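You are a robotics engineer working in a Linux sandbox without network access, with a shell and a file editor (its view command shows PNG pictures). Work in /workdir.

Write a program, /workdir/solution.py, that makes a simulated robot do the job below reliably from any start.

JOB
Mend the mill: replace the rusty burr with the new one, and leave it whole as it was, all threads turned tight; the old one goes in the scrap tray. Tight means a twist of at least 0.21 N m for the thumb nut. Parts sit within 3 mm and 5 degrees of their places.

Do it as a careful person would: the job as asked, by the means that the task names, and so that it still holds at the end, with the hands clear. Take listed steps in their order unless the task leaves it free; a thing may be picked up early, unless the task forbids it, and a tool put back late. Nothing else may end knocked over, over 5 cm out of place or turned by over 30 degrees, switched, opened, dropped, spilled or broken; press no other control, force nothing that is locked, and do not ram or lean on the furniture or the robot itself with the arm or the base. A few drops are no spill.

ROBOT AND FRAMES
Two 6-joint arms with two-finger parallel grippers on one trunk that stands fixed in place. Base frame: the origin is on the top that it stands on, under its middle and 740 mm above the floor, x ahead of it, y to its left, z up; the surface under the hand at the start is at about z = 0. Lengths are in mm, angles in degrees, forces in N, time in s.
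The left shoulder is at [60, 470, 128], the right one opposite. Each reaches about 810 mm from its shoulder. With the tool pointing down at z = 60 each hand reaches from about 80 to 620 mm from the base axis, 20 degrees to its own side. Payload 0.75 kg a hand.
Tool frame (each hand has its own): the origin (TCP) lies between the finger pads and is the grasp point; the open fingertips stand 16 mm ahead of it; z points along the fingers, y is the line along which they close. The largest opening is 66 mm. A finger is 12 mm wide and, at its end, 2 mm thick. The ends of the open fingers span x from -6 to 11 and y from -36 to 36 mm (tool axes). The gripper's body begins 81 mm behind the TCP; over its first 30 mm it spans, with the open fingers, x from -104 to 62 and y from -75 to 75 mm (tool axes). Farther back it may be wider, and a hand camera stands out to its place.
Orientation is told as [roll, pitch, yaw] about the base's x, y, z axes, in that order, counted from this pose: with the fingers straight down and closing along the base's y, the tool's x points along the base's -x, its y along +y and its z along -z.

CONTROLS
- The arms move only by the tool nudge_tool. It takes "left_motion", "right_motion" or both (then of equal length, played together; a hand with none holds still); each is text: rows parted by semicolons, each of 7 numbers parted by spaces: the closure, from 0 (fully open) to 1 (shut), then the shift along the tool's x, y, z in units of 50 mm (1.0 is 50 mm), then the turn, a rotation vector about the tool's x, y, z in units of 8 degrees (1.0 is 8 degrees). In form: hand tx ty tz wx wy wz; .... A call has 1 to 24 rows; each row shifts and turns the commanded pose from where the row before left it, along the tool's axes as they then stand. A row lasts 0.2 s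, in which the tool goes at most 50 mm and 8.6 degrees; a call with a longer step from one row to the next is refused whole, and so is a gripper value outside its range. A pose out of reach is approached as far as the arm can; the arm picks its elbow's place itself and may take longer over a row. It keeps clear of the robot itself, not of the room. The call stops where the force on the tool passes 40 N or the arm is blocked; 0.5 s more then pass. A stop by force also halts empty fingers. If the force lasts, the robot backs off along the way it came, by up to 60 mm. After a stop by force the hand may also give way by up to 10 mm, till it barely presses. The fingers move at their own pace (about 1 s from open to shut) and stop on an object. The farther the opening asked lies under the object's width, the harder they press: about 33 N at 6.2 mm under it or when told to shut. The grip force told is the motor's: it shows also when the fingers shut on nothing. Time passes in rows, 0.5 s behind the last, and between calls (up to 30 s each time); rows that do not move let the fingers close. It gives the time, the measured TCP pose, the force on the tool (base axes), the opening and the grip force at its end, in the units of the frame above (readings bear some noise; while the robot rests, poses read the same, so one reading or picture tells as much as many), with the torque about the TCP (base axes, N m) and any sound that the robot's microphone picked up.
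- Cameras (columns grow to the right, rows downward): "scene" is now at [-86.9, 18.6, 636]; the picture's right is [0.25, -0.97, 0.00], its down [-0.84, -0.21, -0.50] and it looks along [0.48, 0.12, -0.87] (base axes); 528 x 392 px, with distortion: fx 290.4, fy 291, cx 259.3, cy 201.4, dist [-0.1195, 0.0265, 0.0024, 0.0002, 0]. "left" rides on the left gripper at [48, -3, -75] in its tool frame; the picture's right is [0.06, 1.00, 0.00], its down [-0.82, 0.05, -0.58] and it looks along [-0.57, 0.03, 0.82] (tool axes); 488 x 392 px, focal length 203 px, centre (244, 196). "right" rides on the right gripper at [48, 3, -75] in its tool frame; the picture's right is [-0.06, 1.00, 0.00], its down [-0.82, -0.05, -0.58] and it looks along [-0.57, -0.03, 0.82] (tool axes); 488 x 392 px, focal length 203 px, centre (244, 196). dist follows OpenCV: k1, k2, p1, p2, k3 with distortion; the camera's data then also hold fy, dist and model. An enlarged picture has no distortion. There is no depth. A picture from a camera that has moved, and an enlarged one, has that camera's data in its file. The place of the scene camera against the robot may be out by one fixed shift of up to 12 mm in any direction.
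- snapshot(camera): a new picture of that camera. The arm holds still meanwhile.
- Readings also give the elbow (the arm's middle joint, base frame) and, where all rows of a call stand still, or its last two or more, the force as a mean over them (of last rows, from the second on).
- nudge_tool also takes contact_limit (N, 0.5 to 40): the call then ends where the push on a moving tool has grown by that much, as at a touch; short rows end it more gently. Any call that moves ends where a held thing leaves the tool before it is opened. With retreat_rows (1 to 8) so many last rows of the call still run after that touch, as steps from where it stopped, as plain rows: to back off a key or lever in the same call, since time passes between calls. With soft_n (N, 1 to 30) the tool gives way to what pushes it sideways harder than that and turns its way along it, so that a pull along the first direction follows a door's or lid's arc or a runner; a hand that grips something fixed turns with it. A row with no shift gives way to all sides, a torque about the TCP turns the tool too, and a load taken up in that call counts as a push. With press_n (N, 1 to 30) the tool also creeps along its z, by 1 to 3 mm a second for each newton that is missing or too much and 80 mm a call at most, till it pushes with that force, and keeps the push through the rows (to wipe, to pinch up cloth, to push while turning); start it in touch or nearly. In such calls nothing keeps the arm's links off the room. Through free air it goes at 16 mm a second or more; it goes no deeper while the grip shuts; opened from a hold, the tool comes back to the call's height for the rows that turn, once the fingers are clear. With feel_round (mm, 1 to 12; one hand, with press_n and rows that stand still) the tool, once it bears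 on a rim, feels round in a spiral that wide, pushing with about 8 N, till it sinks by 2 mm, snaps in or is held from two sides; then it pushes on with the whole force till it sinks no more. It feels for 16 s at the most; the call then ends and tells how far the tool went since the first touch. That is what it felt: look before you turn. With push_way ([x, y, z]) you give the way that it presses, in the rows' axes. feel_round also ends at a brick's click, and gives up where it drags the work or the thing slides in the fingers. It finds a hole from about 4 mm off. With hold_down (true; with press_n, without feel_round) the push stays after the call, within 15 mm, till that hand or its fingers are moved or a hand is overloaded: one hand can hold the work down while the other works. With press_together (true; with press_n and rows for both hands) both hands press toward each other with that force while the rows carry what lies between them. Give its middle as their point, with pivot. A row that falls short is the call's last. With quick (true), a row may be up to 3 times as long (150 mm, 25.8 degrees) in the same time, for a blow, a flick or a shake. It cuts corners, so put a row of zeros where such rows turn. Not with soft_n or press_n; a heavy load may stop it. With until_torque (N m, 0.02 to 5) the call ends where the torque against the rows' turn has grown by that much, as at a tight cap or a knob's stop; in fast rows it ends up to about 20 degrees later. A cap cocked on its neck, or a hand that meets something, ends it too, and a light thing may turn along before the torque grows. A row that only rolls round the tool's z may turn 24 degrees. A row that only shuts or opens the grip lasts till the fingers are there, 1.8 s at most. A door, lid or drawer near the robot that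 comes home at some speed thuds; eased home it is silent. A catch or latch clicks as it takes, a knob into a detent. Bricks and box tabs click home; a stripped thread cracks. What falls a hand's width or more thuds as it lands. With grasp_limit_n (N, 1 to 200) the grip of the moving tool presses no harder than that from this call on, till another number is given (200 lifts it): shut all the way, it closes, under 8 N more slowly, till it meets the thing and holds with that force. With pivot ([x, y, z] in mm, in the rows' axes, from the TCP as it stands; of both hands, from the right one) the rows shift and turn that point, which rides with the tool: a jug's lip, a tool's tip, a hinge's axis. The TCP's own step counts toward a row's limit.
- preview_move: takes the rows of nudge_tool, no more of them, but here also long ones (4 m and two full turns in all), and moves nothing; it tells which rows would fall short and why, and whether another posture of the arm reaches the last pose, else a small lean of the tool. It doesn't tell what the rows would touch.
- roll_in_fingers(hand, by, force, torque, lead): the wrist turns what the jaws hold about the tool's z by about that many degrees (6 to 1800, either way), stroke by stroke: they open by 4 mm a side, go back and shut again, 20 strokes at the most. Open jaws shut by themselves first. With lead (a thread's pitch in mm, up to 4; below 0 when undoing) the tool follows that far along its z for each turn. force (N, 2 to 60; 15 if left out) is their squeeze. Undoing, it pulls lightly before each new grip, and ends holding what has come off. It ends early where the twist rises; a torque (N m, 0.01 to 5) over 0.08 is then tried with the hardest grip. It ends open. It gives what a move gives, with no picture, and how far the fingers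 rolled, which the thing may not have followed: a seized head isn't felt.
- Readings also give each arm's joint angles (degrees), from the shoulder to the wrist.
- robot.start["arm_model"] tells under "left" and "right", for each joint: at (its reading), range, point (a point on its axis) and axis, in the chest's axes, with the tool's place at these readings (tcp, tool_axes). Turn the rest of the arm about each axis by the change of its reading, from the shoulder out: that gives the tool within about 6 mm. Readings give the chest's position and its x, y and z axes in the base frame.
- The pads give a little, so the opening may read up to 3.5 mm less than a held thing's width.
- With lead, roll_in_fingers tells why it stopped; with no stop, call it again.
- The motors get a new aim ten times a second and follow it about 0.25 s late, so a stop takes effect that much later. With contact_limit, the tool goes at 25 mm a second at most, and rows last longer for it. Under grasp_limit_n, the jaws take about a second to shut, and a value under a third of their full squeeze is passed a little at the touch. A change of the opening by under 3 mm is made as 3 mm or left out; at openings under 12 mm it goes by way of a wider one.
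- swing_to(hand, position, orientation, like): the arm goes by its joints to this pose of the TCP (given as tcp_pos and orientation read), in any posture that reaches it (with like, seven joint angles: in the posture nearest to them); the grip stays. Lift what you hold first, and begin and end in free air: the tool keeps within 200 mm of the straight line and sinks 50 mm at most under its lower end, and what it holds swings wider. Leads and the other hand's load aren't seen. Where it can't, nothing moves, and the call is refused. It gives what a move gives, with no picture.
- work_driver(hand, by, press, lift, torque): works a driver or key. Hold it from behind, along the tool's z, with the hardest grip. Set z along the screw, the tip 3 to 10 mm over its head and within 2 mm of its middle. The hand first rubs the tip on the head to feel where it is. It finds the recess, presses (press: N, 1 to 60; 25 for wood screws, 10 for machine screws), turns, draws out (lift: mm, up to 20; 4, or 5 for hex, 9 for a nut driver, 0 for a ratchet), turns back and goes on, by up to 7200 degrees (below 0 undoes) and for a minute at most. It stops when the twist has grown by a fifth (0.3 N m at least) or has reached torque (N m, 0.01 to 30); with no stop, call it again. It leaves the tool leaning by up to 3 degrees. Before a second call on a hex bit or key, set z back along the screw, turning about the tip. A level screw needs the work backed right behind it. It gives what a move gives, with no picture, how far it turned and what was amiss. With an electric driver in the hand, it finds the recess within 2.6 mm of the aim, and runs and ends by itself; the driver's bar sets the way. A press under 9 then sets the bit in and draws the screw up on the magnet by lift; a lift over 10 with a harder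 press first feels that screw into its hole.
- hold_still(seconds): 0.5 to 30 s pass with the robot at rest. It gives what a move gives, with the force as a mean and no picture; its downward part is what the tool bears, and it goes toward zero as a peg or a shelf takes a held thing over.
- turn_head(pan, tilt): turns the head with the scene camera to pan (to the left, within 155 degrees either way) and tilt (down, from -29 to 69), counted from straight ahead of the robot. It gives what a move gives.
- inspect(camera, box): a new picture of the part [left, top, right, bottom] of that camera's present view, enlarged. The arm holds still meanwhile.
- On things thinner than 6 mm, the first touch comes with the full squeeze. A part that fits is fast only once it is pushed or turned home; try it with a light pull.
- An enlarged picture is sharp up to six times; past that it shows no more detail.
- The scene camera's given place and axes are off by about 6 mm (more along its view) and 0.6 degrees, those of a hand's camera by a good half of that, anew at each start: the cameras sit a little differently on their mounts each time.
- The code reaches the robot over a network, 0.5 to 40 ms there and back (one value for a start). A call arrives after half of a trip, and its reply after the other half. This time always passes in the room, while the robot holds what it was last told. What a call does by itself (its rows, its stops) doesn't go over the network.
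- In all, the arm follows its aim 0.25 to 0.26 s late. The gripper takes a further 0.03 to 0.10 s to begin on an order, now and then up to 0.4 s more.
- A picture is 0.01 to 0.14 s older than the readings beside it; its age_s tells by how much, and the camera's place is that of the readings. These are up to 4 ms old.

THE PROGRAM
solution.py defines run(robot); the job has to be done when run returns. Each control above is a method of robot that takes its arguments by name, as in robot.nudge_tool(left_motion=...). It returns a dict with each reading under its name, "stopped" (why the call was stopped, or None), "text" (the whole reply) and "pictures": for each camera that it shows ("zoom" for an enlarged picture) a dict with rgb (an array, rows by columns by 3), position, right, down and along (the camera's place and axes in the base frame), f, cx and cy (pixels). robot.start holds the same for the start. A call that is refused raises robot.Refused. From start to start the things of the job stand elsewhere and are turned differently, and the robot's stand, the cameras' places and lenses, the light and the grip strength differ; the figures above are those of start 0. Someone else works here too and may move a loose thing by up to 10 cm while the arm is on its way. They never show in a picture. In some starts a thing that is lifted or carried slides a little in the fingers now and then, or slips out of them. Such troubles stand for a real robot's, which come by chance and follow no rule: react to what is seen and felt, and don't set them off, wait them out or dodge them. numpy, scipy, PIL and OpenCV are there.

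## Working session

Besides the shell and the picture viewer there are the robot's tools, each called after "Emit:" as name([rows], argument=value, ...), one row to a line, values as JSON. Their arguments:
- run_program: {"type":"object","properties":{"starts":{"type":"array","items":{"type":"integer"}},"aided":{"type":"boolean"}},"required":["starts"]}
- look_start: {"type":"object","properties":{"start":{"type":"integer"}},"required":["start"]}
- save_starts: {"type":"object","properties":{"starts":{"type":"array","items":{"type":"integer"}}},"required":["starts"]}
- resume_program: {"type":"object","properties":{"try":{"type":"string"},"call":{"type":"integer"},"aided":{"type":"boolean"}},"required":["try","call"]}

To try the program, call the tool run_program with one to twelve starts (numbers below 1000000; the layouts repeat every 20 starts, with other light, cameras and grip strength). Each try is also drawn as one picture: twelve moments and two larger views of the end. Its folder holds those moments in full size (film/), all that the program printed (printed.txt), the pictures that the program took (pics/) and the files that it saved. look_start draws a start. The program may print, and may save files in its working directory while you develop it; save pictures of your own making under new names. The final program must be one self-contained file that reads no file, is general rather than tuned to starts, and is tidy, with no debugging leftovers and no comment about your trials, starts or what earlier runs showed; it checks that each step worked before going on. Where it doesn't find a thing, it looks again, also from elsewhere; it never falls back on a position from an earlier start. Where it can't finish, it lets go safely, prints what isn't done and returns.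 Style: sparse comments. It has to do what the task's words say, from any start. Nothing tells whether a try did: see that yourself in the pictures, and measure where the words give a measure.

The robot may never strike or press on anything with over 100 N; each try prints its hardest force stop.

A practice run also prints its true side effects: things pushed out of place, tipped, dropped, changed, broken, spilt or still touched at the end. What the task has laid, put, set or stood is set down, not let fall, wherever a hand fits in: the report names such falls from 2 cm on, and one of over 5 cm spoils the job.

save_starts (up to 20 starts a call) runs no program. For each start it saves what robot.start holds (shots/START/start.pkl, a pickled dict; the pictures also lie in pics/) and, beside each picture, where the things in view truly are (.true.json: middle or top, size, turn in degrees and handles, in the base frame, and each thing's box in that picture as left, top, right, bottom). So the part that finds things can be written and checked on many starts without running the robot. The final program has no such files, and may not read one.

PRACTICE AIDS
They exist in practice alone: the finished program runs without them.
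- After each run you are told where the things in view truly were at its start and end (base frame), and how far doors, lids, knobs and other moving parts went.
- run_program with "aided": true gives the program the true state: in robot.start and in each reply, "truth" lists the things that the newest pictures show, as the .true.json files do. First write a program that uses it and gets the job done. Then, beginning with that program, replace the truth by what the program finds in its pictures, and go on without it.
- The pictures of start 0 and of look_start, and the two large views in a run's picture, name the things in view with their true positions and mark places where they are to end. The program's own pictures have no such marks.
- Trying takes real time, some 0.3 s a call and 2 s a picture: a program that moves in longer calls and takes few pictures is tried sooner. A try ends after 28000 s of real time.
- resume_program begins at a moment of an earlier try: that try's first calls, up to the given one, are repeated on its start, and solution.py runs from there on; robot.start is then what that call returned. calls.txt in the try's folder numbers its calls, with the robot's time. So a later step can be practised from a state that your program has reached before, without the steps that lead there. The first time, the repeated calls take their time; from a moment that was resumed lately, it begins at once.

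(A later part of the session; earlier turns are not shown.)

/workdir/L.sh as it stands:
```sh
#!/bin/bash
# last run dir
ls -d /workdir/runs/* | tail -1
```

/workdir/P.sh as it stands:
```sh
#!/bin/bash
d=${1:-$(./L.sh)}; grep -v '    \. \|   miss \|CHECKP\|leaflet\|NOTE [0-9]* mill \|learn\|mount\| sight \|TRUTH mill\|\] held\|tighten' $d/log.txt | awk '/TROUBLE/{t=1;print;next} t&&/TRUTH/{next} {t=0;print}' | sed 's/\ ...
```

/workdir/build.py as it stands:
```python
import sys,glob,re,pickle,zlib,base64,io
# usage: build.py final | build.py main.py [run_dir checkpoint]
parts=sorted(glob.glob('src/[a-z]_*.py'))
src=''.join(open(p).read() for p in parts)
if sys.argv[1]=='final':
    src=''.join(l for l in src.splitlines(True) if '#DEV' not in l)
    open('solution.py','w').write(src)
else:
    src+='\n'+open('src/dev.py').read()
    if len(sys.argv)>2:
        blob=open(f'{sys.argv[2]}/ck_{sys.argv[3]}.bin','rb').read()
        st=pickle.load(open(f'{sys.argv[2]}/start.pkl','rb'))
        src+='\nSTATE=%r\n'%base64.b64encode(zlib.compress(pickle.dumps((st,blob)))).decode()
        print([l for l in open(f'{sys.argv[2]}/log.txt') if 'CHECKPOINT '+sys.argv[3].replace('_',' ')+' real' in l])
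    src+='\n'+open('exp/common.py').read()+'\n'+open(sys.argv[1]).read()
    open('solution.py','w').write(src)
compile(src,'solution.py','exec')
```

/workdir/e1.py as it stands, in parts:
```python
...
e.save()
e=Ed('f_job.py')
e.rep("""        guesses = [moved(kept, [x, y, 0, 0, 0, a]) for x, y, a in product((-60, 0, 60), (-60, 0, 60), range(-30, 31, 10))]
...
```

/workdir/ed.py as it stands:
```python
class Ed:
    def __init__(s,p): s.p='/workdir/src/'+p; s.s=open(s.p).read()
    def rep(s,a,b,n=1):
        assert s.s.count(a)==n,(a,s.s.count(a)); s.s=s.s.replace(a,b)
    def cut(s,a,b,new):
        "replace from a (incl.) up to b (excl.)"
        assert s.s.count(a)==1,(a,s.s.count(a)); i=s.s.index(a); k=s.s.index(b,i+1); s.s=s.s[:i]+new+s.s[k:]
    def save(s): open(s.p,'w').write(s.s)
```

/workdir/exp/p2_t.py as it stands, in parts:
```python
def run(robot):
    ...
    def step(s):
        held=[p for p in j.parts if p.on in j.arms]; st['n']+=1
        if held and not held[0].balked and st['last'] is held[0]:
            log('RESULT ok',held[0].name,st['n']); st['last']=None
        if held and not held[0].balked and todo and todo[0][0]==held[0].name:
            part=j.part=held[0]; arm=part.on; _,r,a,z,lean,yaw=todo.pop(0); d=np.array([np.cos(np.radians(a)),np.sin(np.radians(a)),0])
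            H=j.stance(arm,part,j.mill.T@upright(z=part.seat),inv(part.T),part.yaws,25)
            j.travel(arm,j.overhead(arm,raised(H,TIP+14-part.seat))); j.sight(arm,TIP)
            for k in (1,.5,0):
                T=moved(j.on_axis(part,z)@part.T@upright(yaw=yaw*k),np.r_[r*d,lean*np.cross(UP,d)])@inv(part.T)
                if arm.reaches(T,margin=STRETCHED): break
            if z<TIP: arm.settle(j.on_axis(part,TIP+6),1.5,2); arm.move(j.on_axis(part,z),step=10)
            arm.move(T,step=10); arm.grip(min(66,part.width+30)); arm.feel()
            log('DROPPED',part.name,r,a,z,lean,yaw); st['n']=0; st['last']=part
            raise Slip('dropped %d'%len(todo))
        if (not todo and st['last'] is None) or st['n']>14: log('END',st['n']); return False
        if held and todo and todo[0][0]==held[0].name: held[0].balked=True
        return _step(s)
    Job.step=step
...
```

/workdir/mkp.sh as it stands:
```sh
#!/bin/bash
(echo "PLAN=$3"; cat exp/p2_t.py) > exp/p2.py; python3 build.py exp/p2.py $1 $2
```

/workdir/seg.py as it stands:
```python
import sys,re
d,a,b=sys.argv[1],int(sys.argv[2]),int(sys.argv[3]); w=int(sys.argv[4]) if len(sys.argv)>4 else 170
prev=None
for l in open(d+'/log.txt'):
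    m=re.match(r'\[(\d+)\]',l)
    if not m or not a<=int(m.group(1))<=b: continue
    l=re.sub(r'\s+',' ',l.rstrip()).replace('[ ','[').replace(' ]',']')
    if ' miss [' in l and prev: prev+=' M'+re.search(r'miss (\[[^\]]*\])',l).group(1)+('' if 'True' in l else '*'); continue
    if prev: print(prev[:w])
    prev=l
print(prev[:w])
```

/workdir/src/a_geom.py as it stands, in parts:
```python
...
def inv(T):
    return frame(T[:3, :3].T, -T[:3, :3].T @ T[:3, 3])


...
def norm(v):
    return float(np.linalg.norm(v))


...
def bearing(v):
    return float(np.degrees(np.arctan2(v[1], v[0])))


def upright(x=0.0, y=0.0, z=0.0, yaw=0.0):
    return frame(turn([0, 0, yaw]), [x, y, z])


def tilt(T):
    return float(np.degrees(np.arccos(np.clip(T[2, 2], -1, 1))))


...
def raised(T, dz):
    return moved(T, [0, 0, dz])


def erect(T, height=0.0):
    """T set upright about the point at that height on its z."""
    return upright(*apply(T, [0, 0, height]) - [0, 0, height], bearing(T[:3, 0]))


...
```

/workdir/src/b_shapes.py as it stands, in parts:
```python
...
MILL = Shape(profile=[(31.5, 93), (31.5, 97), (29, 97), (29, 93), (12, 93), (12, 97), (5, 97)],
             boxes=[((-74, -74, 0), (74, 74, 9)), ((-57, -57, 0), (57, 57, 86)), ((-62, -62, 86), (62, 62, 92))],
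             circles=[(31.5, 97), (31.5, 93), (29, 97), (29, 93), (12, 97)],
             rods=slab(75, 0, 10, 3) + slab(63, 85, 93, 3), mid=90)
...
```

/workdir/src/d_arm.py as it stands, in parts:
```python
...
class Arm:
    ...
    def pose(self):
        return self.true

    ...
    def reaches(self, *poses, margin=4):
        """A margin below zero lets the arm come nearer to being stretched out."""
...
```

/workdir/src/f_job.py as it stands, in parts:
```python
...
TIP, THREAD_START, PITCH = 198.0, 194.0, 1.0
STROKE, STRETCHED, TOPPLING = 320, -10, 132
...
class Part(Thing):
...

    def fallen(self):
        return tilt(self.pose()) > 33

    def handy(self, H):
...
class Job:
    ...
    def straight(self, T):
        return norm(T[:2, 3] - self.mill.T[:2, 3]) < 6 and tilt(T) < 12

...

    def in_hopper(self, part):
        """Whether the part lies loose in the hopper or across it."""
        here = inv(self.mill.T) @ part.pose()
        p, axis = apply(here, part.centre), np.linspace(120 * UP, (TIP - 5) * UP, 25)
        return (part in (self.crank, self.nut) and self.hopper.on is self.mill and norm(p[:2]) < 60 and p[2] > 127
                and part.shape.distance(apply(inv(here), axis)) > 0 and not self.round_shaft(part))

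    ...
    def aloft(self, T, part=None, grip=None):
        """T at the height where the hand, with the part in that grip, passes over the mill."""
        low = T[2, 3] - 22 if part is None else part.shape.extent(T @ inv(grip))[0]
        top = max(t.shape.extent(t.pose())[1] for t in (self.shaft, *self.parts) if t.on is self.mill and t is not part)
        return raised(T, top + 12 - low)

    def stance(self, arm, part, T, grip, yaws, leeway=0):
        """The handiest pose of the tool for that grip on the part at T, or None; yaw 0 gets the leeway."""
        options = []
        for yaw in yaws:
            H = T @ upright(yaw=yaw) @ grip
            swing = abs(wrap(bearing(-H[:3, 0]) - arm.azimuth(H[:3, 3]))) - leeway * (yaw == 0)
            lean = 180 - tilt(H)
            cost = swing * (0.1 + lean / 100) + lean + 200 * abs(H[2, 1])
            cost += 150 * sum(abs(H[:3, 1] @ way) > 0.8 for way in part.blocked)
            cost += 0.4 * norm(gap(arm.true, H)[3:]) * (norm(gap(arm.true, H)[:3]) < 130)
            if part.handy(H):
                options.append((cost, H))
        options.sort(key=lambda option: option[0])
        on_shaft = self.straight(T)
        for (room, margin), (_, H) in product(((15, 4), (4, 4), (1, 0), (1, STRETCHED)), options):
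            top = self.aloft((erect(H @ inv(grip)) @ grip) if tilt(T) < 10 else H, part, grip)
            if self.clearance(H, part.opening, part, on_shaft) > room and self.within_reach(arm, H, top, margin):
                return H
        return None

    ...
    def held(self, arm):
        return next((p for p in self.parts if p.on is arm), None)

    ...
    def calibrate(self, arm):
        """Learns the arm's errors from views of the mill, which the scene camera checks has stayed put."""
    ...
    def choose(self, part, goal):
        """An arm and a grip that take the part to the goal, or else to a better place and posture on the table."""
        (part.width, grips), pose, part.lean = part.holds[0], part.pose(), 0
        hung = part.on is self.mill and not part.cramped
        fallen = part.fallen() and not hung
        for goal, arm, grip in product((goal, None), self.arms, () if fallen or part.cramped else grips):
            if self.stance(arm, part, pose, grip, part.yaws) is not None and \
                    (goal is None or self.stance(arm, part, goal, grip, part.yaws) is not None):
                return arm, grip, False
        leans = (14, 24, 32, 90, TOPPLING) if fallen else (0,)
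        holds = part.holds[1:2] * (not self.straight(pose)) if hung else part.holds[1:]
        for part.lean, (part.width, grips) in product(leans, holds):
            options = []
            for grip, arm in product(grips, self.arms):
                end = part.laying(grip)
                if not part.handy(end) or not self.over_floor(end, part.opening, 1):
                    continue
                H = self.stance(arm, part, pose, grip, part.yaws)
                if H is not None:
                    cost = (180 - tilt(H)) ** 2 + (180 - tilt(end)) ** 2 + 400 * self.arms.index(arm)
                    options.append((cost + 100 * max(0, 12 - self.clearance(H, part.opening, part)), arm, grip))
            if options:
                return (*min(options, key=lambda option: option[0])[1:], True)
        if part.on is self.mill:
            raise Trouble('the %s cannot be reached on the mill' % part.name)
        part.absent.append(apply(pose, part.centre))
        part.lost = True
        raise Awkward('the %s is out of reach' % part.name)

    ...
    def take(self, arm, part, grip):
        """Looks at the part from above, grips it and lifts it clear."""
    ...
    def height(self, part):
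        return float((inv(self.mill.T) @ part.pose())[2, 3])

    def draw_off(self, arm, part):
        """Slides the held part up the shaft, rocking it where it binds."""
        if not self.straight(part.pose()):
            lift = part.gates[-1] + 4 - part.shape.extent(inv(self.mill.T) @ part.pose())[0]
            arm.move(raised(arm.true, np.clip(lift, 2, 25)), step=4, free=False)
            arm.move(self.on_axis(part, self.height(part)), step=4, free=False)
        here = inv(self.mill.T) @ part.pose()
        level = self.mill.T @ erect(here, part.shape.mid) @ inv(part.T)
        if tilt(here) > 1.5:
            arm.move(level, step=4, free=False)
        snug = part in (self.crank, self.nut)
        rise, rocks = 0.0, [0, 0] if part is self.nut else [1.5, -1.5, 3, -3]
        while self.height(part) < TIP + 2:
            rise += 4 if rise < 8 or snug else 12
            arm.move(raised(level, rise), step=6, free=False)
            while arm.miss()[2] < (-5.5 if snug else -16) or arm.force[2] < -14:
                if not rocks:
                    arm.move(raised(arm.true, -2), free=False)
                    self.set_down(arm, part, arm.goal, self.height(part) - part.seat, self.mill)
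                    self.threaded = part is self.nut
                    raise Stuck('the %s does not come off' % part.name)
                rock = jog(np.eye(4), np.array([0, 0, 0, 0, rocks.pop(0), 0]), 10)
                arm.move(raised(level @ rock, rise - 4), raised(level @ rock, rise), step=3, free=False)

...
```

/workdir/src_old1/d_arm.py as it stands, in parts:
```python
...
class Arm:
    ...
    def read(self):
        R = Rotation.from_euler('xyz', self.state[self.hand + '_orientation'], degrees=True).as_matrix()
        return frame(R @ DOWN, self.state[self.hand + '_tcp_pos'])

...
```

```bash
cd /workdir && ./P.sh "" 140; python3 seg.py runs/062_start2007 146 190 170 | grep -v "TRUTH\|NOTE" | head -60
```

```text
[146] TROUBLE Trouble the right arm did not get there hopper
[147] TROUBLE Trouble the right arm did not get there hopper
[148] TROUBLE Trouble stopped in row 3 (right hand): the force on the tool passed its limit at 49 N (the readings are from after the stop); 
[151] TROUBLE Slip the hopper is not in the fingers hopper
[158] 21 recognise hopper 0.38 [279.02 -476.14 75.87] 120.23 
[159] 22 recognise hopper 0.37 [265.23 -489.82 28.56] 55.98 
[160] 23 recognise hopper 0.12 [367.61 -284.65 5.26] 3.41 [(np.float64(0.09), 118), (np.float64(0.1), 63), (np.float64(0.1), 63), (np.float6
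[161] 24 recognise hopper 0.90 [301.9 -26.53 118.53] 24.68 
[164] 26 inspect hopper 0.33 0.33 [3.9 1.84 124.25 4.84 -7.4 0.] False
[164] TRUTH hopper [292.0, -14.0, 145.0] -46.00 25
[167] 28 recognise hopper 0.76 [298.58 -26.19 120.74] 23.81 
[188] 36 askew hopper 0.86 [-6.86 -2.92 121.23 31.2 13.03 -152.79] 24.43
[191] 38 askew hopper 0.75 [-6.9 -3.25 121.32 31.31 12.83 -152.83] 24.44
[195] TRUTH hopper [292.0, -14.0, 145.0] -46.00 24
[196] TROUBLE Trouble a pose is out of reach hopper
[197] TROUBLE Trouble a pose is out of reach hopper
[198] TROUBLE Trouble a pose is out of reach hopper
[213] down hopper [401.3 353.62 -1.77] 0.40
[215] TRUTH hopper [401.0, 356.0, 26.0] -25.00 0
[146] . r 237.80 [332.33 -74.03 193.38] [-0.6 1.9 39.5] F [9.2 11.2 2.8] tw 0.02 w 0.00 25.90 M[-2.58 -0.24 -80.77 -0.15 0.46 0.34]
[146] TROUBLE Trouble the right arm did not get there hopper
[147] . r 239.00 [332.3 -77.22 122.86] [-0.4 1.1 39.2] F [6.9 7.9 3.4] tw 0.04 w 0.00 25.60 M[0.13 -3.14 -74.67 0.52 -0.03 -0.34]*
[147] TROUBLE Trouble the right arm did not get there hopper
[148] . r 240.10 [340.26 -71.59 114.54] [1.9 -3.7 39.] F [-3.1 -5.1 -2.1] tw -0.01 w 0.00 0.00 stops so far: 1, the hardest at 49 N stopped in row 3 (right hand): the for
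[148] TROUBLE Trouble stopped in row 3 (right hand): the force on the tool passed its limit at 49 N (the readings are from after the stop); the commanded pose is now the 
[148] CHECKPOINT step148 real 146
[149] . r 245.60 [284.54 -386.81 294.93] [1.5 -0.8 24.5] F [4.7 1.5 3.2] tw 0.04 w 0.00 0.00 stops so far: 1, the hardest at 49 N
[150] . r 249.30 [281.32 -423.48 85.45] [1.1 0.4 22.] F [1.2 -0.3 3.7] tw -0.05 w 0.00 0.10 stops so far: 1, the hardest at 49 N M[-1.41 4. -0.3 1.53 -0.61 -0.25]
[151] held hopper 0.05 [0. 0. 0. 0. 0. 0.] at [0.3 50.93 55.53]
[151] TROUBLE Slip the hopper is not in the fingers hopper
[152] . r 251.60 [280.82 -423.37 84.74] [1.1 0.5 21.9] F [1. 0.9 0.8] tw -0.01 w 14.00 0.10 stops so far: 1, the hardest at 49 N
[153] . r 253.30 [279.66 -423.64 115.96] [1.1 0.1 21.5] F [1.6 -0.3 -4.9] tw 0.03 w 14.00 0.10 stops so far: 1, the hardest at 49 N M[-1.16 -0.26 1.21 0.17 -0.37 -0.39]
[153] CHECKPOINT step153 real 159
[154] . r 256.50 [289.88 -472.73 297.26] [0. 2.2 2.1] F [-2.7 -0.1 -5.2] tw -0.01 w 14.00 0.00 stops so far: 1, the hardest at 49 N M[0.08 -2.83 -2.74 0.06 0.73 0.05]
[156] leaflet 0.73 [549.79 -34.15 135.95] -5.69
[162] . r 272.70 [254.98 -113.81 224.87] [-1.7 -13.9 63.1] F [0.4 0.3 2.4] tw -0.02 w 65.80 0.10 stops so far: 1, the hardest at 49 N M[-2.42 3.27 2.74 -0.1 -1.04 -0.07]
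[165] . r 275.30 [293.27 -50.27 276.27] [-0.1 1.5 63.1] F [-6.8 -10.2 -8.1] tw -0.04 w 65.80 0.00 stops so far: 1, the hardest at 49 N M[-0.63 0.73 2.04 -0.04 -0.03 0.28]
[167] CHECKPOINT step167 real 193
[168] . r 283.30 [283.58 -470.16 295.69] [1.4 0.8 1.9] F [1.4 0.7 -1.5] tw 0.05 w 65.80 0.00 stops so far: 1, the hardest at 49 N M[-6.22 -0.26 -4.31 1.51 -0.62 -0.19]
[169] . l 286.60 [300.9 471.1 323.2] [0. 0.5 -45.1] F [2.8 -0.4 2.2] tw 0.00 w 65.90 0.10 stops so far: 1, the hardest at 49 N M[0.4 0.9 -1.5 0.35 0.35 -0.1]
[171] . l 290.50 [289.7 469.4 300.7] [-0.2 -0.2 0.1] F [4.9 1.5 4.7] tw -0.00 w 65.90 0.00 stops so far: 1, the hardest at 49 N M[-0.1 -0.7 0.7 -0.2 -0.2 0.1]
[173] leaflet 0.73 [549.13 -33.84 135.23] -5.58
[174] . l 297.00 [248.5 85.1 295.4] [0.3 0.9 -64.] F [-4.4 10.4 -8.] tw -0.03 w 65.90 0.10 stops so far: 1, the hardest at 49 N M[1.34 1.14 -4.6 0.94 0.12 0.12]
[176] . l 297.00 [243.55 81.19 296.74] [0.3 0.9 -64.] F [-4.4 10.4 -8.] tw -0.03 w 65.90 0.10 stops so far: 1, the hardest at 49 N
[176] learn left [0.67 -0.05 -0.07 -4.99 0.13 -1.42 5.99 0.86 0.04 0.3] [0. -0. -0. 0.2 0. -0.]
[177] . l 300.60 [230.16 119. 182.05] [6.1 -24.8 -70.1] F [0.6 -1.4 4.1] tw 0.02 w 65.90 0.10 stops so far: 1, the hardest at 49 N M[0.09 -0.18 0.58 0.02 -0.09 0.04]
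[179] . l 300.60 [228.88 120.71 181.93] [6.1 -24.8 -70.1] F [0.6 -1.4 4.1] tw 0.02 w 65.90 0.10 stops so far: 1, the hardest at 49 N
[179] learn left [1.1 -0.12 0.26 -5.12 -0.14 -0.05 5.51 2.35 1.17 1.36] [-1.3 -0. 0.5 -0.4 -0.8 0.3 1.4 0. -0.9 0.5 -1.6 -0.1]
[180] . l 304.00 [284.51 0.42 254.07] [4.6 -4.9 -65.4] F [-5.8 14.5 -7.7] tw 0.04 w 65.90 0.10 stops so far: 1, the hardest at 49 N M[-2.16 -2.09 -2.89 0.02 0.13 -0.44]
[182] . l 304.00 [283.53 -0.07 252.71] [4.6 -4.9 -65.4] F [-5.8 14.5 -7.7] tw 0.04 w 65.90 0.10 stops so far: 1, the hardest at 49 N
[182] learn left [0.92 0.08 0.21 -5.17 -0.45 -0.67 5.14 3.82 1.28 0.79] [-0.5 -0.2 -1. -0.4 -1.3 -0.1 1.7 -0.4 -0.9 -0.8 -3. -0.6 -0.9 0.7 1.1 0.8 0.7 1.1]
[183] . l 309.60 [290.53 470.02 306.95] [4.7 -0.4 -0.9] F [-4.9 -0.3 -5.4] tw 0.00 w 65.90 0.10 stops so far: 1, the hardest at 49 N M[0.73 -0.08 6.95 -0.29 -0.56 0.16]
[185] leaflet 0.73 [549.23 -33.71 135.3] -5.70
[186] . l 317.00 [248.33 -42.53 225.81] [5.7 -24.9 -53.2] F [-3.5 12.1 -3.8] tw -0.01 w 23.80 0.10 stops so far: 1, the hardest at 49 N M[-0. 1.4 -6.19 0.9 0.03 0.06]
[189] . l 319.00 [248.57 -44.76 187.37] [6.1 -25.6 -53.7] F [4.6 -14.1 2.9] tw -0.00 w 23.80 0.00 stops so far: 1, the hardest at 49 N M[0.2 -0.93 -7.08 0.61 0.29 -0.1]
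```

```bash
cd /workdir && sed -n 112,150p runs/060_start2007/calls.txt | tr '\n' ';'; echo; python3 seg.py runs/060_start2007 116 146 110 | grep "\] \. " ; head -3 runs/062_start2007/calls.txt; sed -n 143,149p runs/062_start2007/calls.txt
```

```text
112 182.1 s nudge_tool;113 183.1 s nudge_tool;114 184.0 s nudge_tool;115 184.9 s nudge_tool;116 196.8 s nudge_tool;117 199.1 s nudge_tool;118 200.2 s nudge_tool;119 202.0 s nudge_tool;120 205.2 s nudge_tool;121 205.2 s snapshot;122 206.3 s inspect;123 207.3 s snapshot;124 207.3 s inspect;125 214.9 s nudge_tool;126 214.9 s snapshot;127 214.9 s inspect;128 216.9 s nudge_tool;129 216.9 s snapshot;130 216.9 s inspect;131 218.7 s nudge_tool;132 219.7 s nudge_tool;133 220.6 s nudge_tool;134 222.1 s nudge_tool;135 223.4 s nudge_tool;136 224.4 s nudge_tool;137 225.3 s nudge_tool;138 226.8 s nudge_tool;139 228.3 s nudge_tool;140 229.9 s nudge_tool;141 231.4 s nudge_tool;142 232.9 s nudge_tool;143 234.5 s nudge_tool;144 236.0 s nudge_tool;145 236.0 s snapshot;146 247.2 s nudge_tool;147 249.3 s nudge_tool;148 249.3 s snapshot;149 249.4 s snapshot;150 249.4 s inspect;
[116] . r 196.80 [420.37 -395.45 249.52] [0.6 1.8 -1.2] F [-7. -0.6 -4.] tw -0.01 w 19.50 33.10
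[117] . r 199.10 [423.91 -410.23 125.16] [0.8 1.5 1.7] F [0.9 -0.1 1.9] tw 0.04 w 0.00 25.80 heard: thud stopp
[118] . r 200.20 [423.81 -410.13 124.76] [0.8 1.5 1.7] F [1.2 0.7 -0.3] tw -0.03 w 14.00 0.10
[119] . r 202.00 [421.44 -410.31 152.28] [0.8 1.1 1.4] F [1.9 -0.2 -4.8] tw 0.02 w 14.00 0.20 M[-2.37 -0.18 -2
[120] . r 205.20 [287.69 -470.3 303.22] [0.3 0.5 1.9] F [4.8 0.5 3.3] tw -0.01 w 14.00 0.00 M[-2.11 -0.4 3.22 
[125] . r 214.90 [337.97 -68.28 221.89] [-1.8 2.6 39.1] F [-1.4 -1.1 0.4] tw 0.04 w 23.00 0.00 M[0.8 3.63 -10.
[128] . r 216.90 [337.37 -72.23 197.39] [0.1 0.9 38.8] F [8.5 12.4 3.] tw 0.04 w 23.00 0.10 M[0.78 -0.32 -0.54
[131] . r 218.70 [336.46 -73.25 187.08] [0.1 1. 39.] F [7.7 12. 2.4] tw -0.02 w 23.00 0.00 M[-0.36 -1.24 -0.08
[132] . r 219.70 [336.55 -73.24 187.09] [-0.2 0.8 39.2] F [-2.6 -3.7 -1.5] tw -0.00 w 23.00 0.10 M[-0.27 -1.24
[133] . r 220.60 [336.15 -72.84 187.08] [0. 0.9 39.] F [-5. -7.8 -2.4] tw -0.01 w 23.00 0.10 M[-0.67 -0.84 -0.
[134] . r 222.10 [336.84 -72.16 174.19] [0. 0.8 39.] F [0.4 0.3 2.2] tw 0.00 w 23.00 0.00 M[0.02 -0.15 1.03 0.
[135] . r 223.40 [337.04 -71.75 173.7] [0. 0.7 39.2] F [-0.6 -0.9 4.] tw -0.03 w 1.30 32.20
[136] . r 224.40 [337.14 -71.84 176.33] [-0.5 1.4 39.1] F [-5.8 -9.5 -5.2] tw -0.01 w 1.30 33.60 M[0.1 -0.32 -
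[137] . r 225.30 [336.23 -71.83 178.22] [-0.8 1.4 39.4] F [1.7 1.9 -5.4] tw 0.00 w 1.30 33.10 M[-0.81 -0.31 -3
[138] . r 226.80 [335.84 -71.92 192.32] [-0.7 1.4 39.2] F [-6.1 -9.5 -4.8] tw -0.04 w 1.30 33.40 M[-1.2 -0.4 -
[139] . r 228.30 [336.56 -71.71 204.61] [-0.7 1.6 39.2] F [-7.1 -9.5 -4.6] tw 0.03 w 1.30 33.30 M[-0.48 -0.19 
[140] . r 229.90 [336.47 -71.49 217.02] [-0.7 1.5 39.2] F [-7.4 -10. -5.7] tw 0.06 w 1.30 33.40 M[-0.57 0.03 -
[141] . r 231.40 [336.49 -71.18 228.71] [-0.7 1.6 39.2] F [-7.3 -9.4 -6.7] tw 0.05 w 1.30 33.10 M[-0.55 0.34 -
[142] . r 232.90 [336.91 -70.97 240.13] [-0.6 1.5 39.2] F [-7.7 -10.5 -7.1] tw 0.04 w 1.30 33.40 M[-0.13 0.56 
[143] . r 234.50 [337.13 -70.55 252.66] [-0.6 1.3 39.4] F [2.2 4.3 2.4] tw -0.04 w 1.30 33.40 M[0.09 0.97 -1.4
[144] . r 236.00 [337.25 -70.54 263.78] [-0.5 1.2 39.5] F [-6.6 -9. -7.4] tw -0.02 w 1.30 32.90 M[0.21 0.99 -2
[146] . r 247.20 [279.71 -426.52 231.53] [0.2 0.1 22.2] F [5. 1.3 1.6] tw 0.01 w 1.30 32.80
1 3.6 s nudge_tool
2 3.6 s snapshot
3 4.2 s inspect
143 234.8 s nudge_tool
144 236.3 s nudge_tool
145 236.3 s snapshot
146 237.8 s nudge_tool
147 239.0 s nudge_tool
148 240.1 s nudge_tool
149 245.6 s nudge_tool
```

```bash
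cd /workdir && python3 - <<'E'
from ed import Ed
e=Ed('f_job.py')
e.rep('''    def fallen(self):
        return tilt(self.pose()) > 33
''','''    def hung(self):
        return self.on is not None and self.on.shape is MILL and not self.cramped

    def fallen(self):
        return tilt(self.pose()) > 33 and not self.hung()
''') if False else None
e.rep('''            top = self.aloft((erect(H @ inv(grip)) @ grip) if tilt(T) < 10 else H, part, grip)
''','''            top = self.aloft((erect(H @ inv(grip)) @ grip) if tilt(T) < 10 or self.hung(part) else H, part, grip)
''')
e.rep('''    def in_hopper(self, part):
''','''    def hung(self, part):
        return part.on is self.mill and not part.cramped

    def in_hopper(self, part):
''')
e.rep('''        hung = part.on is self.mill and not part.cramped
        fallen = part.fallen() and not hung
''','''        fallen = part.fallen() and not self.hung(part)
''')
e.rep("if hung else part.holds[1:]","if self.hung(part) else part.holds[1:]")
e.save()
E
for d in runs/05[78]*; do echo $d $(grep -c "TROUBLE Slip" $d/log.txt) $(grep -m1 -o "NOTE 1 mill.*" $d/log.txt | sed 's/\s\+/ /g' | cut -c17-45) $(grep -o "CHECKPOINT step[0-9]*" $d/log.txt | cut -c16- | head -12 | tr '\n' ' '); done
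```

```text
runs/057_start1019 0 [300.81 21.85 4.23] -101.68 0 24 105 115 130 146 159 179 194 214 228 267
runs/057_start1502 1 [198.89 -0.49 10.61] -63.87 0 5 77 85 98 116 130 150 165 187 190 197
runs/057_start1510 0 [194. 54.75 -1.07] -61.26 0. 0 5 80 88 103 119 133 154 170 192 205 228
runs/057_start1511 2 [239.22 -15.38 1.17] -74.43 0 5 77 85 99 116 130 152 168 191 204 224
runs/057_start1512 0 [268.24 -25.7 6.14] -92.16 0 0 5 73 81 96 112 126 145 160 181 194 215
runs/057_start1513 2 [230.37 88.17 1.87] -97.92 0 0 5 86 96 110 129 143 164 178 200 214 234
runs/058_start1514 0 [215.8 -10.56 15.82] -121.81 0 7 79 90 107 128 143 164 179 201 213 234
runs/058_start1515 0 [278.81 152.56 8.19] -69.36 0 5 75 87 100 119 134 155 168 188 201 225
runs/058_start1516 0 [253.93 48.44 9.83] -60.15 0 0 6 83 94 110 126 139 158 173 195 208 247
runs/058_start1517 1 [195.85 57.5 1.16] -35.74 0. 0 6 86 98 112 129 143 162 178 200 213 258
runs/058_start1518 0 [211.85 58.94 6.09] -50.06 0 0 6 94 103 117 136 149 169 182 204 216 257
runs/058_start1520 0 [212.34 131.6 10.51] -81.78 0 5 84 94 109 127 140 159 174 196 208 230
runs/058_start1521 0 [258.28 122.8 1.23] -114.64 0 5 86 96 110 126 141 160 175 199 211 233
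runs/058_start1524 0 [206.42 -12.32 -0.05] -66.45 0 5 78 88 102 120 134 155 170 191 205 227
runs/058_start1525 1 [180.08 89.65 12.99] -94.19 0 6 74 82 97 113 126 146 162 181 202 215
runs/058_start1526 0 [230.19 -37.33 11.07] -138.8 0 5 76 85 102 122 136 156 171 192 205 226
```

```bash
cd /workdir && ./mkp.sh runs/058_start1514 step164 "[('hopper',8,270,170,10,0),('hopper',8,90,190,10,0),('hopper',10,0,160,15,0),('hopper',10,180,205,15,0),('hopper',5,45,185,20,0),('hopper',12,220,200,0,0)]"
```

```text
['[164] CHECKPOINT step164 real 308\n']
```

Emit:
resume_program(try="058_start1514", call=164, aided=true)

```text
start 1514: the program ran to its end; ended at 337 s after 52 calls; force stops 0; side effects: none; picture: runs/063_start1514/film.png
truly, at the start (base frame, mm): coffee mill middle [204.0, -19.0, 99.0], turned -122.0 degrees; new burr middle [258.0, 172.0, 23.0], turned 141.0 degrees; ring burr middle [204.0, -19.0, 110.0], turned -122.0 degrees; bean hopper middle [204.0, -19.0, 145.0], turned -122.0 degrees; mill crank middle [182.0, -55.0, 196.0], turned -122.0 degrees; thumb nut middle [204.0, -19.0, 196.0], turned -122.0 degrees; rusty burr middle [204.0, -19.0, 111.0], turned -122.0 degrees; mill scrap top [279.0, -213.0, 4.0], turned -83.0 degrees; scrap tray middle [279.0, -213.0, 12.0], turned -83.0 degrees; coffee mill leaflet middle [516.0, -20.0, 133.0], turned -70.0 degrees; spare part board middle [260.0, 197.0, 5.0], turned -114.0 degrees
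truly, at the end (base frame, mm): coffee mill middle [204.0, -19.0, 99.0], turned -122.0 degrees; new burr middle [258.0, 172.0, 23.0], turned 141.0 degrees; ring burr middle [204.0, -18.0, 110.0], turned -121.0 degrees; bean hopper middle [375.0, -390.0, 26.0], turned 126.0 degrees; mill crank middle [100.0, -205.0, 18.0], turned 80.0 degrees; thumb nut middle [11.0, -132.0, 8.0], turned 17.0 degrees; rusty burr middle [204.0, -19.0, 111.0], turned -122.0 degrees; mill scrap top [279.0, -213.0, 4.0], turned -83.0 degrees; small yellow t-shirt middle [298.0, -611.0, 32.0], its own corners (two of the hem, then the upper outer ends) [[219.0, -615.0, 1.0], [291.0, -607.0, 1.0], [347.0, -709.0, 1.0], [244.0, -534.0, 1.0]], the middle of its top edge [382.0, -633.0, 5.0], 21% lying open; scrap tray middle [279.0, -213.0, 12.0], turned -83.0 degrees; spare part board middle [260.0, 197.0, 5.0], turned -114.0 degrees
dropped 5
a pose is out of reach
a pose is out of reach
a pose is out of reach
Not done: the new burr is not in its place; the ring burr is not in its place; the hopper is not in its place; the crank is not in its place; the thumb nut is not in its place; the thumb nut is not tight; the rusty burr is not seen in the scrap tray
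```

```bash
cd /workdir && ./P.sh "" 130
```

```text
[174] DROPPED hopper 8 270 170 10 0
[174] TROUBLE Slip dropped 5 hopper
[179] 22 inspect hopper 0.33 0.33 [-2.61 3.84 118.24 2.91 2.4 0.] False
[179] TRUTH hopper [211.0, -36.0, 144.0] -131.00 23
[182] 24 recognise hopper 0.87 [220.08 -18.5 120.44] 22.19 
[185] 26 askew hopper 0.75 [6.44 9.68 124.5 2. 28.76 120.04] 23.74
[188] 28 askew hopper 0.70 [6.29 9.23 124.02 2.36 28.94 119.95] 23.92
[192] TRUTH hopper [212.0, -33.0, 145.0] -135.00 21
[200] TROUBLE Trouble a pose is out of reach hopper
[200] TROUBLE Trouble a pose is out of reach hopper
[200] TROUBLE Trouble a pose is out of reach hopper
[211] down hopper [390.01 -378.93 0.] 0.26
[213] TRUTH hopper [375.0, -390.0, 26.0] 126.00 0
```

```bash
cd /workdir && python3 seg.py runs/063_start1514 183 212 150 | grep -v "TRUTH\|NOTE"
```

```text
[183] . r 290.10 [279.29 -36.38 233.6] [13.1 -18. 85.2] F [6.9 9.2 3.6] tw 0.02 w 23.70 0.20 M[1.46 -2.9 -1.68 -0.14 0.6 -1.05]
[186] . r 292.40 [276. -24.59 192.58] [10.6 -21.7 96.5] F [0.3 1. 3.1] tw -0.03 w 23.70 0.00 M[-0.7 0.58 0.04 0.33 -0.23 0.16]
[189] . r 294.10 [276.69 -25.89 182.11] [10.5 -21.7 96.8] F [0.9 0.2 3.3] tw -0.01 w 23.70 0.00 M[-0.19 -0.7 0.06 0.02 -0.2 0.18]
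[190] . r 295.70 [276.77 -27.2 169.] [10.7 -21.5 96.5] F [-0.1 0. 2.2] tw -0.04 w 23.70 0.00 M[-0.11 -2. 0.96 -0.22 -0.07 0.01]
[191] . r 296.60 [277.16 -25.72 168.43] [10.7 -21.8 96.4] F [-4.6 -7. -0.8] tw -0.03 w 23.70 0.00 M[0.28 -0.52 0.38 0.07 -0.03 -0.08]
[192] . r 297.90 [277.63 -24.39 169.07] [10.5 -21.9 96.6] F [-2.7 -5.1 0.6] tw -0.00 w 1.80 32.70
[193] . r 300.30 [276.63 -24.14 186.16] [10.9 -21.7 96.6] F [1.3 1.8 -5.2] tw 0.00 w 1.80 33.00 M[-1. 0.26 -2.39 -0.2 0.39 0.06]*
[194] . r 304.60 [262.27 8.59 193.85] [3.5 2. 100.9] F [-5.7 -11.8 -6.5] tw -0.01 w 1.80 33.20 M[-0.34 1.69 -0.89 -0.11 0.2 0.16]*
[195] . r 305.60 [261.58 10.61 197.76] [3.5 2. 101.] F [-6.3 -13. -6.4] tw 0.01 w 1.80 33.00 M[-0.62 2.06 -0.29 -0.1 0.21 0.06]*
[196] . r 306.50 [261.74 10.4 203.59] [3.3 2. 101.2] F [4.4 10.3 2.3] tw -0.06 w 1.80 32.80 M[-0.45 1.85 1.54 -0.07 0.01 0.24]*
[197] . r 307.80 [261.67 10.2 214.02] [3.2 1.9 101.3] F [-5.7 -13.8 -7.3] tw -0.03 w 1.80 33.30 M[-0.53 1.64 -0.03 0.05 -0.05 0.27]*
[198] . r 309.40 [262.1 11.6 226.1] [3.2 2. 101.3] F [-5.4 -13.3 -8.9] tw 0.02 w 1.80 33.10 M[-0.1 3.05 0.05 -0.03 -0.04 0.15]*
[199] . r 310.90 [262.18 12.23 238.58] [3.2 2. 101.3] F [-6. -13.9 -8.] tw -0.01 w 1.80 33.20 M[-0.02 3.68 0.54 -0. 0.01 0.02]*
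[200] . r 312.40 [261.46 12.72 249.41] [3.4 2. 101.8] F [-2.8 -6. -2.9] tw 0.08 w 1.80 33.40 M[-0.74 4.17 -0.64 -0.02 0.29 0.31]*
[200] TROUBLE Trouble a pose is out of reach hopper
[200] TROUBLE Trouble a pose is out of reach hopper
[200] TROUBLE Trouble a pose is out of reach hopper
[201] . r 317.90 [374.34 -380.1 285.64] [2.1 3.7 10.4] F [-6.8 -1.1 -6.2] tw 0.03 w 1.80 33.20
[202] . r 322.10 [387.33 -428.14 85.67] [1.7 4. -2.7] F [-0.3 0.7 1.3] tw 0.00 w 1.80 33.20 M[-1.7 2.16 0.4 0.79 0.29 -0.12]
[203] held hopper 0.74 [-2.65 1.05 1.1 -0.7 1.97 -0.02] at [1.38 51.55 56.19]
[205] held hopper 0.71 [0.05 -0.22 -0.27 0.1 0.05 -0.] at [1.43 51.33 55.93]
[206] . r 323.80 [387.51 -429.58 67.71] [0.3 1.5 -2.5] F [0.8 0. 2.3] tw 0.01 w 1.80 33.40 M[-0.79 0.34 0.06 0.08 -0.16 0.3]
[207] . r 324.70 [389.13 -429.42 64.47] [0.2 1.7 -2.7] F [-6.5 -1.1 -0.7] tw 0.03 w 1.80 32.50 M[0.83 0.5 -0.68 0.01 0.04 0.11]*
[208] . r 325.70 [387.73 -429.62 61.84] [0.2 1.8 -2.7] F [0.8 -0.4 2.2] tw 0.02 w 1.80 33.10 M[-0.57 0.3 -0.81 0.02 0.14 0.12]*
[209] . r 326.60 [388.04 -429.57 58.96] [0.2 1.7 -2.7] F [0.6 0.7 2.3] tw 0.01 w 1.80 33.20 M[-0.26 0.34 -1.19 0.03 0.04 0.14]*
[210] . r 327.50 [388.74 -429.54 57.38] [0.2 1.6 -2.7] F [0.2 -0.6 4.6] tw 0.01 w 1.80 33.00 M[0.44 0.38 -0.27 0.03 -0.06 0.15]*
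[211] . r 328.50 [389.35 -429.5 56.62] [0.2 1.4 -2.7] F [-0.6 -0.2 8.7] tw -0.00 w 1.80 33.10 M[1.04 0.42 1.47 0.03 -0.26 0.16]*
[211] down hopper [390.01 -378.93 0.] 0.26
[212] . r 329.60 [388.75 -429.62 54.23] [0.2 1.8 -2.7] F [-1. 0. 2.5] tw -0.05 w 23.90 0.10
```

```bash
cd /workdir && python3 - <<'E'
from ed import Ed
e=Ed('f_job.py')
e.rep('''            top = self.aloft((erect(H @ inv(grip)) @ grip) if tilt(T) < 10 or self.hung(part) else H, part, grip)
''','''            level = upright(*(self.mill.T if centred else T)[:3, 3], bearing((H @ inv(grip))[:3, 0])) @ grip
            top = self.aloft(level if tilt(T) < 10 or centred else H, part, grip)
''')
e.rep('''        on_shaft = self.straight(T)
''','''        on_shaft, centred = self.straight(T), self.hung(part) and norm(T[:2, 3] - self.mill.T[:2, 3]) < 40
''')
e.rep('''            rise += 4 if rise < 8 or snug else 12
''','''            rise += 4 if rise < 8 or snug else min(12, TIP + 6 - self.height(part))
            if not snug and self.height(part) > TIP - 14 and not arm.reaches(raised(level, rise), margin=STRETCHED):
                break
''')
e.save()
E
./mkp.sh runs/058_start1514 step164 "[('hopper',8,270,170,10,0),('hopper',8,90,190,10,0),('hopper',10,0,160,15,0),('hopper',10,180,205,15,0),('hopper',5,45,185,20,0),('hopper',12,220,200,0,0)]"
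```

```text
['[164] CHECKPOINT step164 real 308\n']
```

Emit:
resume_program(try="058_start1514", call=164, aided=true)

```text
start 1514: the program ran to its end; ended at 917 s after 430 calls; force stops 0; side effects: none; picture: runs/064_start1514/film.png
truly, at the start (base frame, mm): coffee mill middle [204.0, -19.0, 99.0], turned -122.0 degrees; new burr middle [258.0, 172.0, 23.0], turned 141.0 degrees; ring burr middle [204.0, -19.0, 110.0], turned -122.0 degrees; bean hopper middle [204.0, -19.0, 145.0], turned -122.0 degrees; mill crank middle [182.0, -55.0, 196.0], turned -122.0 degrees; thumb nut middle [204.0, -19.0, 196.0], turned -122.0 degrees; rusty burr middle [204.0, -19.0, 111.0], turned -122.0 degrees; mill scrap top [279.0, -213.0, 4.0], turned -83.0 degrees; scrap tray middle [279.0, -213.0, 12.0], turned -83.0 degrees; coffee mill leaflet middle [516.0, -20.0, 133.0], turned -70.0 degrees; spare part board middle [260.0, 197.0, 5.0], turned -114.0 degrees
truly, at the end (base frame, mm): coffee mill middle [204.0, -19.0, 99.0], turned -122.0 degrees; new burr middle [204.0, -19.0, 111.0], turned 108.0 degrees; ring burr middle [204.0, -20.0, 110.0], turned -122.0 degrees; bean hopper middle [104.0, 209.0, 26.0], turned -29.0 degrees; mill crank middle [100.0, -205.0, 18.0], turned 80.0 degrees; thumb nut middle [11.0, -132.0, 8.0], turned 17.0 degrees; rusty burr middle [279.0, -210.0, 18.0], turned 177.0 degrees; mill scrap top [279.0, -212.0, 4.0], turned -83.0 degrees; small yellow t-shirt middle [298.0, -611.0, 32.0], its own corners (two of the hem, then the upper outer ends) [[219.0, -615.0, 1.0], [291.0, -607.0, 1.0], [347.0, -709.0, 1.0], [244.0, -534.0, 1.0]], the middle of its top edge [382.0, -633.0, 5.0], 21%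 lying open; spare part board middle [260.0, 198.0, 5.0], turned -114.0 degrees; scrap tray middle [279.0, -212.0, 12.0], turned -83.0 degrees
dropped 5
a pose is out of reach
dropped 3
dropped 2
the right arm fell short
dropped 0
Not done: the hopper is not in its place; the crank is not in its place; the thumb nut is not in its place; the thumb nut is not tight
```

```bash
cd /workdir && ./P.sh "" 110 | grep -v "TROUBLE Slip dropped"
```

```text
[174] DROPPED hopper 8 270 170 10 0
[179] 22 inspect hopper 0.34 0.29 [-0.46 3.1 117.61 1.29 0.11 0.] False
[179] TRUTH hopper [205.0, -37.0, 144.0] -130.00 24
[182] 24 recognise hopper 0.87 [216.5 -18.88 120.86] 23.34 
[185] 26 askew hopper 0.73 [9.25 6.55 125.27 -8.76 23.35 31.77] 24.62
[188] 28 askew hopper 0.70 [8.87 6.5 125.25 -8.28 23.86 31.62] 24.93
[192] TRUTH hopper [204.0, -37.0, 144.0] -129.00 24
[202] RESULT ok hopper 3
[208] TROUBLE Trouble a pose is out of reach hopper
[220] down hopper [386.04 -380.41 0.83] 0.42
[222] TRUTH hopper [371.0, -383.0, 26.0] 144.00 0
[234] TRUTH ring burr [204.0, -17.0, 110.0] -123.00 0
[255] down ring burr [431.41 -227.73 1.13] 0.37
[257] TRUTH ring burr [417.0, -238.0, 17.0] -161.00 0
[267] TRUTH rusty burr [205.0, -19.0, 111.0] -123.00 0
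[281] 34 tray 1.81 0.85 [3.54 -0.63 -0.57 0. 0. -0.22]
[290] down rusty burr [292.53 -201.63 4.45] 0.43
[292] TRUTH rusty burr [279.0, -210.0, 18.0] 177.00 0
[313] 41 locate new burr 0.70 [267.36 182.91 9.79] 0.46
[318] TRUTH new burr [260.0, 172.0, 23.0] 141.00 0
[330] bears new burr 2.50 0 [-1.04 -0.44] [-0.62 -0.58 197.08 -0.05 0.13 119.58]
[336] bears new burr 2.71 1 [-1.04 -0.83] [-0.69 -1.12 185.34 -0.25 0.61 119.39]
[346] bears new burr 3.63 2 [-0.61 -0.62] [-0.04 -0.69 163.9 -0.3 0.39 119.7]
[359] bears new burr 2.46 3 [-0.61 -0.62] [0.06 -0.28 96.97 -0.22 0.3 119.74]
[359] seated new burr [0.06 -0.28 96.97 -0.22 0.3 119.74]
[361] TRUTH new burr [204.0, -19.0, 111.0] 108.00 0
[364] 45 inspect new burr 0.71 0.71 [0.4 0.73 97.53 0.74 -0.36 -0.] True
[364] TRUTH new burr [204.0, -19.0, 111.0] 108.00 0
[368] 46 locate ring burr 0.79 [431.45 -227.74 0.97] 0.75
[373] TRUTH ring burr [417.0, -237.0, 17.0] -161.00 0
[403] bears ring burr 2.28 0 [0.07 0.72] [0.07 0.54 93.1 0.63 -0.04 0.23]
[403] seated ring burr [0.07 0.54 93.1 0.63 -0.04 0.23]
[405] TRUTH ring burr [205.0, -19.0, 110.0] -124.00 0
[408] 51 inspect ring burr 0.78 0.78 [0.29 0.4 93.38 -0.02 -0.29 -0.] True
[408] TRUTH ring burr [205.0, -19.0, 110.0] -124.00 0
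[412] 52 locate hopper 0.82 [386.29 -370.87 0.55] 1.55
[416] TRUTH hopper [370.0, -383.0, 26.0] 145.00 1
[429] DROPPED hopper 10 0 160 15 0
[434] 55 inspect hopper 0.31 0.29 [-1.88 -2.89 119.6 -5.26 1.44 0.] False
[434] TRUTH hopper [222.0, -19.0, 145.0] -146.00 21
[437] 57 recognise hopper 0.85 [225.99 -9.99 120.54] 19.67 
[440] 59 askew hopper 0.85 [-6.21 7.35 120.21 -18.52 19.86 147.78] 20.12
[443] 61 askew hopper 0.77 [-6.01 7.8 120.19 -18.74 19.25 147.9] 19.90
[446] TRUTH hopper [222.0, -20.0, 145.0] -146.00 21
[456] RESULT ok hopper 3
[463] DROPPED hopper 10 180 205 15 0
[468] 64 inspect hopper 0.35 0.33 [-2.13 -3.12 119.7 -2.72 1.77 0.] False
[468] TRUTH hopper [186.0, -19.0, 144.0] -144.00 23
[471] 66 recognise hopper 0.77 [206.81 -9.98 120.77] 22.73 
[474] 68 askew hopper 0.79 [4. -7.38 120.51 10.7 22.11 -56.81] 23.55
[477] 70 askew hopper 0.72 [4.67 -7.4 121.72 11.23 22.18 -56.88] 23.84
[480] 72 askew hopper 0.74 [4.84 -7.57 122.41 11.45 22.24 -56.9] 23.99
[483] TRUTH hopper [186.0, -19.0, 145.0] -145.00 23
[493] RESULT ok hopper 3
[501] TROUBLE Trouble the right arm fell short hopper
[519] down hopper [385.4 -380.06 -0.08] 0.45
[521] TRUTH hopper [370.0, -379.0, 26.0] -148.00 0
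[524] 74 locate hopper 0.80 [385.85 -366.76 0.31] 1.61
[527] 75 locate hopper 0.80 [385.52 -367.4 0.61] 1.36
[533] TRUTH hopper [370.0, -379.0, 26.0] -147.00 0
[543] DROPPED hopper 12 220 200 0 0
[548] 78 inspect hopper 0.30 0.29 [5.91 0.19 118.28 -0.59 -6.65 0.] False
[548] TRUTH hopper [214.0, -4.0, 144.0] -70.00 23
[551] 80 recognise hopper 0.53 [220.27 -5.11 123.03] 16.07 
[554] 82 recognise hopper 0.81 [221.22 -2.21 120.96] 22.06 
[560] 84 askew hopper 0.85 [-8.11 1.39 120.6 36.35 1.42 -174.53] 23.55
[563] 86 askew hopper 0.74 [-7.57 1.58 119.46 36.63 1.14 -174.51] 23.72
[566] TRUTH hopper [214.0, -3.0, 145.0] -68.00 23
[576] RESULT ok hopper 3
[576] END 3
[589] down hopper [114.56 218.72 -0.12] 0.32
[591] TRUTH hopper [104.0, 209.0, 26.0] -29.00 0
```

```bash
cd /workdir && python3 - <<'E'
p='exp/p2_t.py'; s=open(p).read()
s=s.replace("if held and todo and todo[0][0]==held[0].name: held[0].balked=True\n        return _step(s)","""if not held and todo and st['last'] is not None and st['last'].on is None and not any(p.lost for p in j.parts):
            p=st['last']; j.part=p; p.balked=False; arm,grip,p.balked=j.choose(p,j.mill.T@upright(z=p.seat)); j.calibrate(arm); j.take(arm,p,grip); return True
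        return _step(s)""").replace("if not held and todo and st['last']","if not held and st['last']")
open(p,'w').write(s)
E
./mkp.sh runs/058_start1514 step90 "[('thumb nut',14,270,208,0,0),('thumb nut',25,90,215,10,0),('thumb nut',35,0,230,0,0),('thumb nut',20,180,215,25,0),('thumb nut',30,135,225,10,0),('thumb nut',5,45,215,10,0)]"
```

```text
['[90] CHECKPOINT step90 real 182\n']
```

Emit:
resume_program(try="058_start1514", call=90, aided=true)

```text
start 1514: the program ran to its end; ended at 431 s after 167 calls; force stops 0; side effects: none; picture: runs/065_start1514/film.png
truly, at the start (base frame, mm): coffee mill middle [204.0, -19.0, 99.0], turned -122.0 degrees; new burr middle [258.0, 172.0, 23.0], turned 141.0 degrees; ring burr middle [204.0, -19.0, 110.0], turned -122.0 degrees; bean hopper middle [204.0, -19.0, 145.0], turned -122.0 degrees; mill crank middle [182.0, -55.0, 196.0], turned -122.0 degrees; thumb nut middle [204.0, -19.0, 196.0], turned -122.0 degrees; rusty burr middle [204.0, -19.0, 111.0], turned -122.0 degrees; mill scrap top [279.0, -213.0, 4.0], turned -83.0 degrees; scrap tray middle [279.0, -213.0, 12.0], turned -83.0 degrees; coffee mill leaflet middle [516.0, -20.0, 133.0], turned -70.0 degrees; spare part board middle [260.0, 197.0, 5.0], turned -114.0 degrees
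truly, at the end (base frame, mm): coffee mill middle [204.0, -19.0, 99.0], turned -122.0 degrees; new burr middle [258.0, 172.0, 23.0], turned 141.0 degrees; ring burr middle [204.0, -19.0, 110.0], turned -122.0 degrees; bean hopper middle [204.0, -19.0, 145.0], turned -122.0 degrees; mill crank middle [181.0, -55.0, 193.0], turned -122.0 degrees; thumb nut middle [69.0, -348.0, 8.0], turned 34.0 degrees; rusty burr middle [204.0, -19.0, 111.0], turned -122.0 degrees; mill scrap top [279.0, -213.0, 4.0], turned -83.0 degrees; small yellow t-shirt middle [298.0, -611.0, 32.0], its own corners (two of the hem, then the upper outer ends) [[219.0, -615.0, 1.0], [291.0, -607.0, 1.0], [347.0, -709.0, 1.0], [244.0, -534.0, 1.0]], the middle of its top edge [382.0, -633.0, 5.0], 21% lying open; spare part board middle [260.0, 197.0, 5.0], turned -114.0 degrees; scrap tray middle [279.0, -213.0, 12.0], turned -83.0 degrees
dropped 5
the right arm fell short
the right arm fell short
the right arm fell short
Not done: the new burr is not in its place; the ring burr is not in its place; the hopper is not in its place; the crank is not in its place; the thumb nut is not in its place; the thumb nut is not tight; the rusty burr is not seen in the scrap tray
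```

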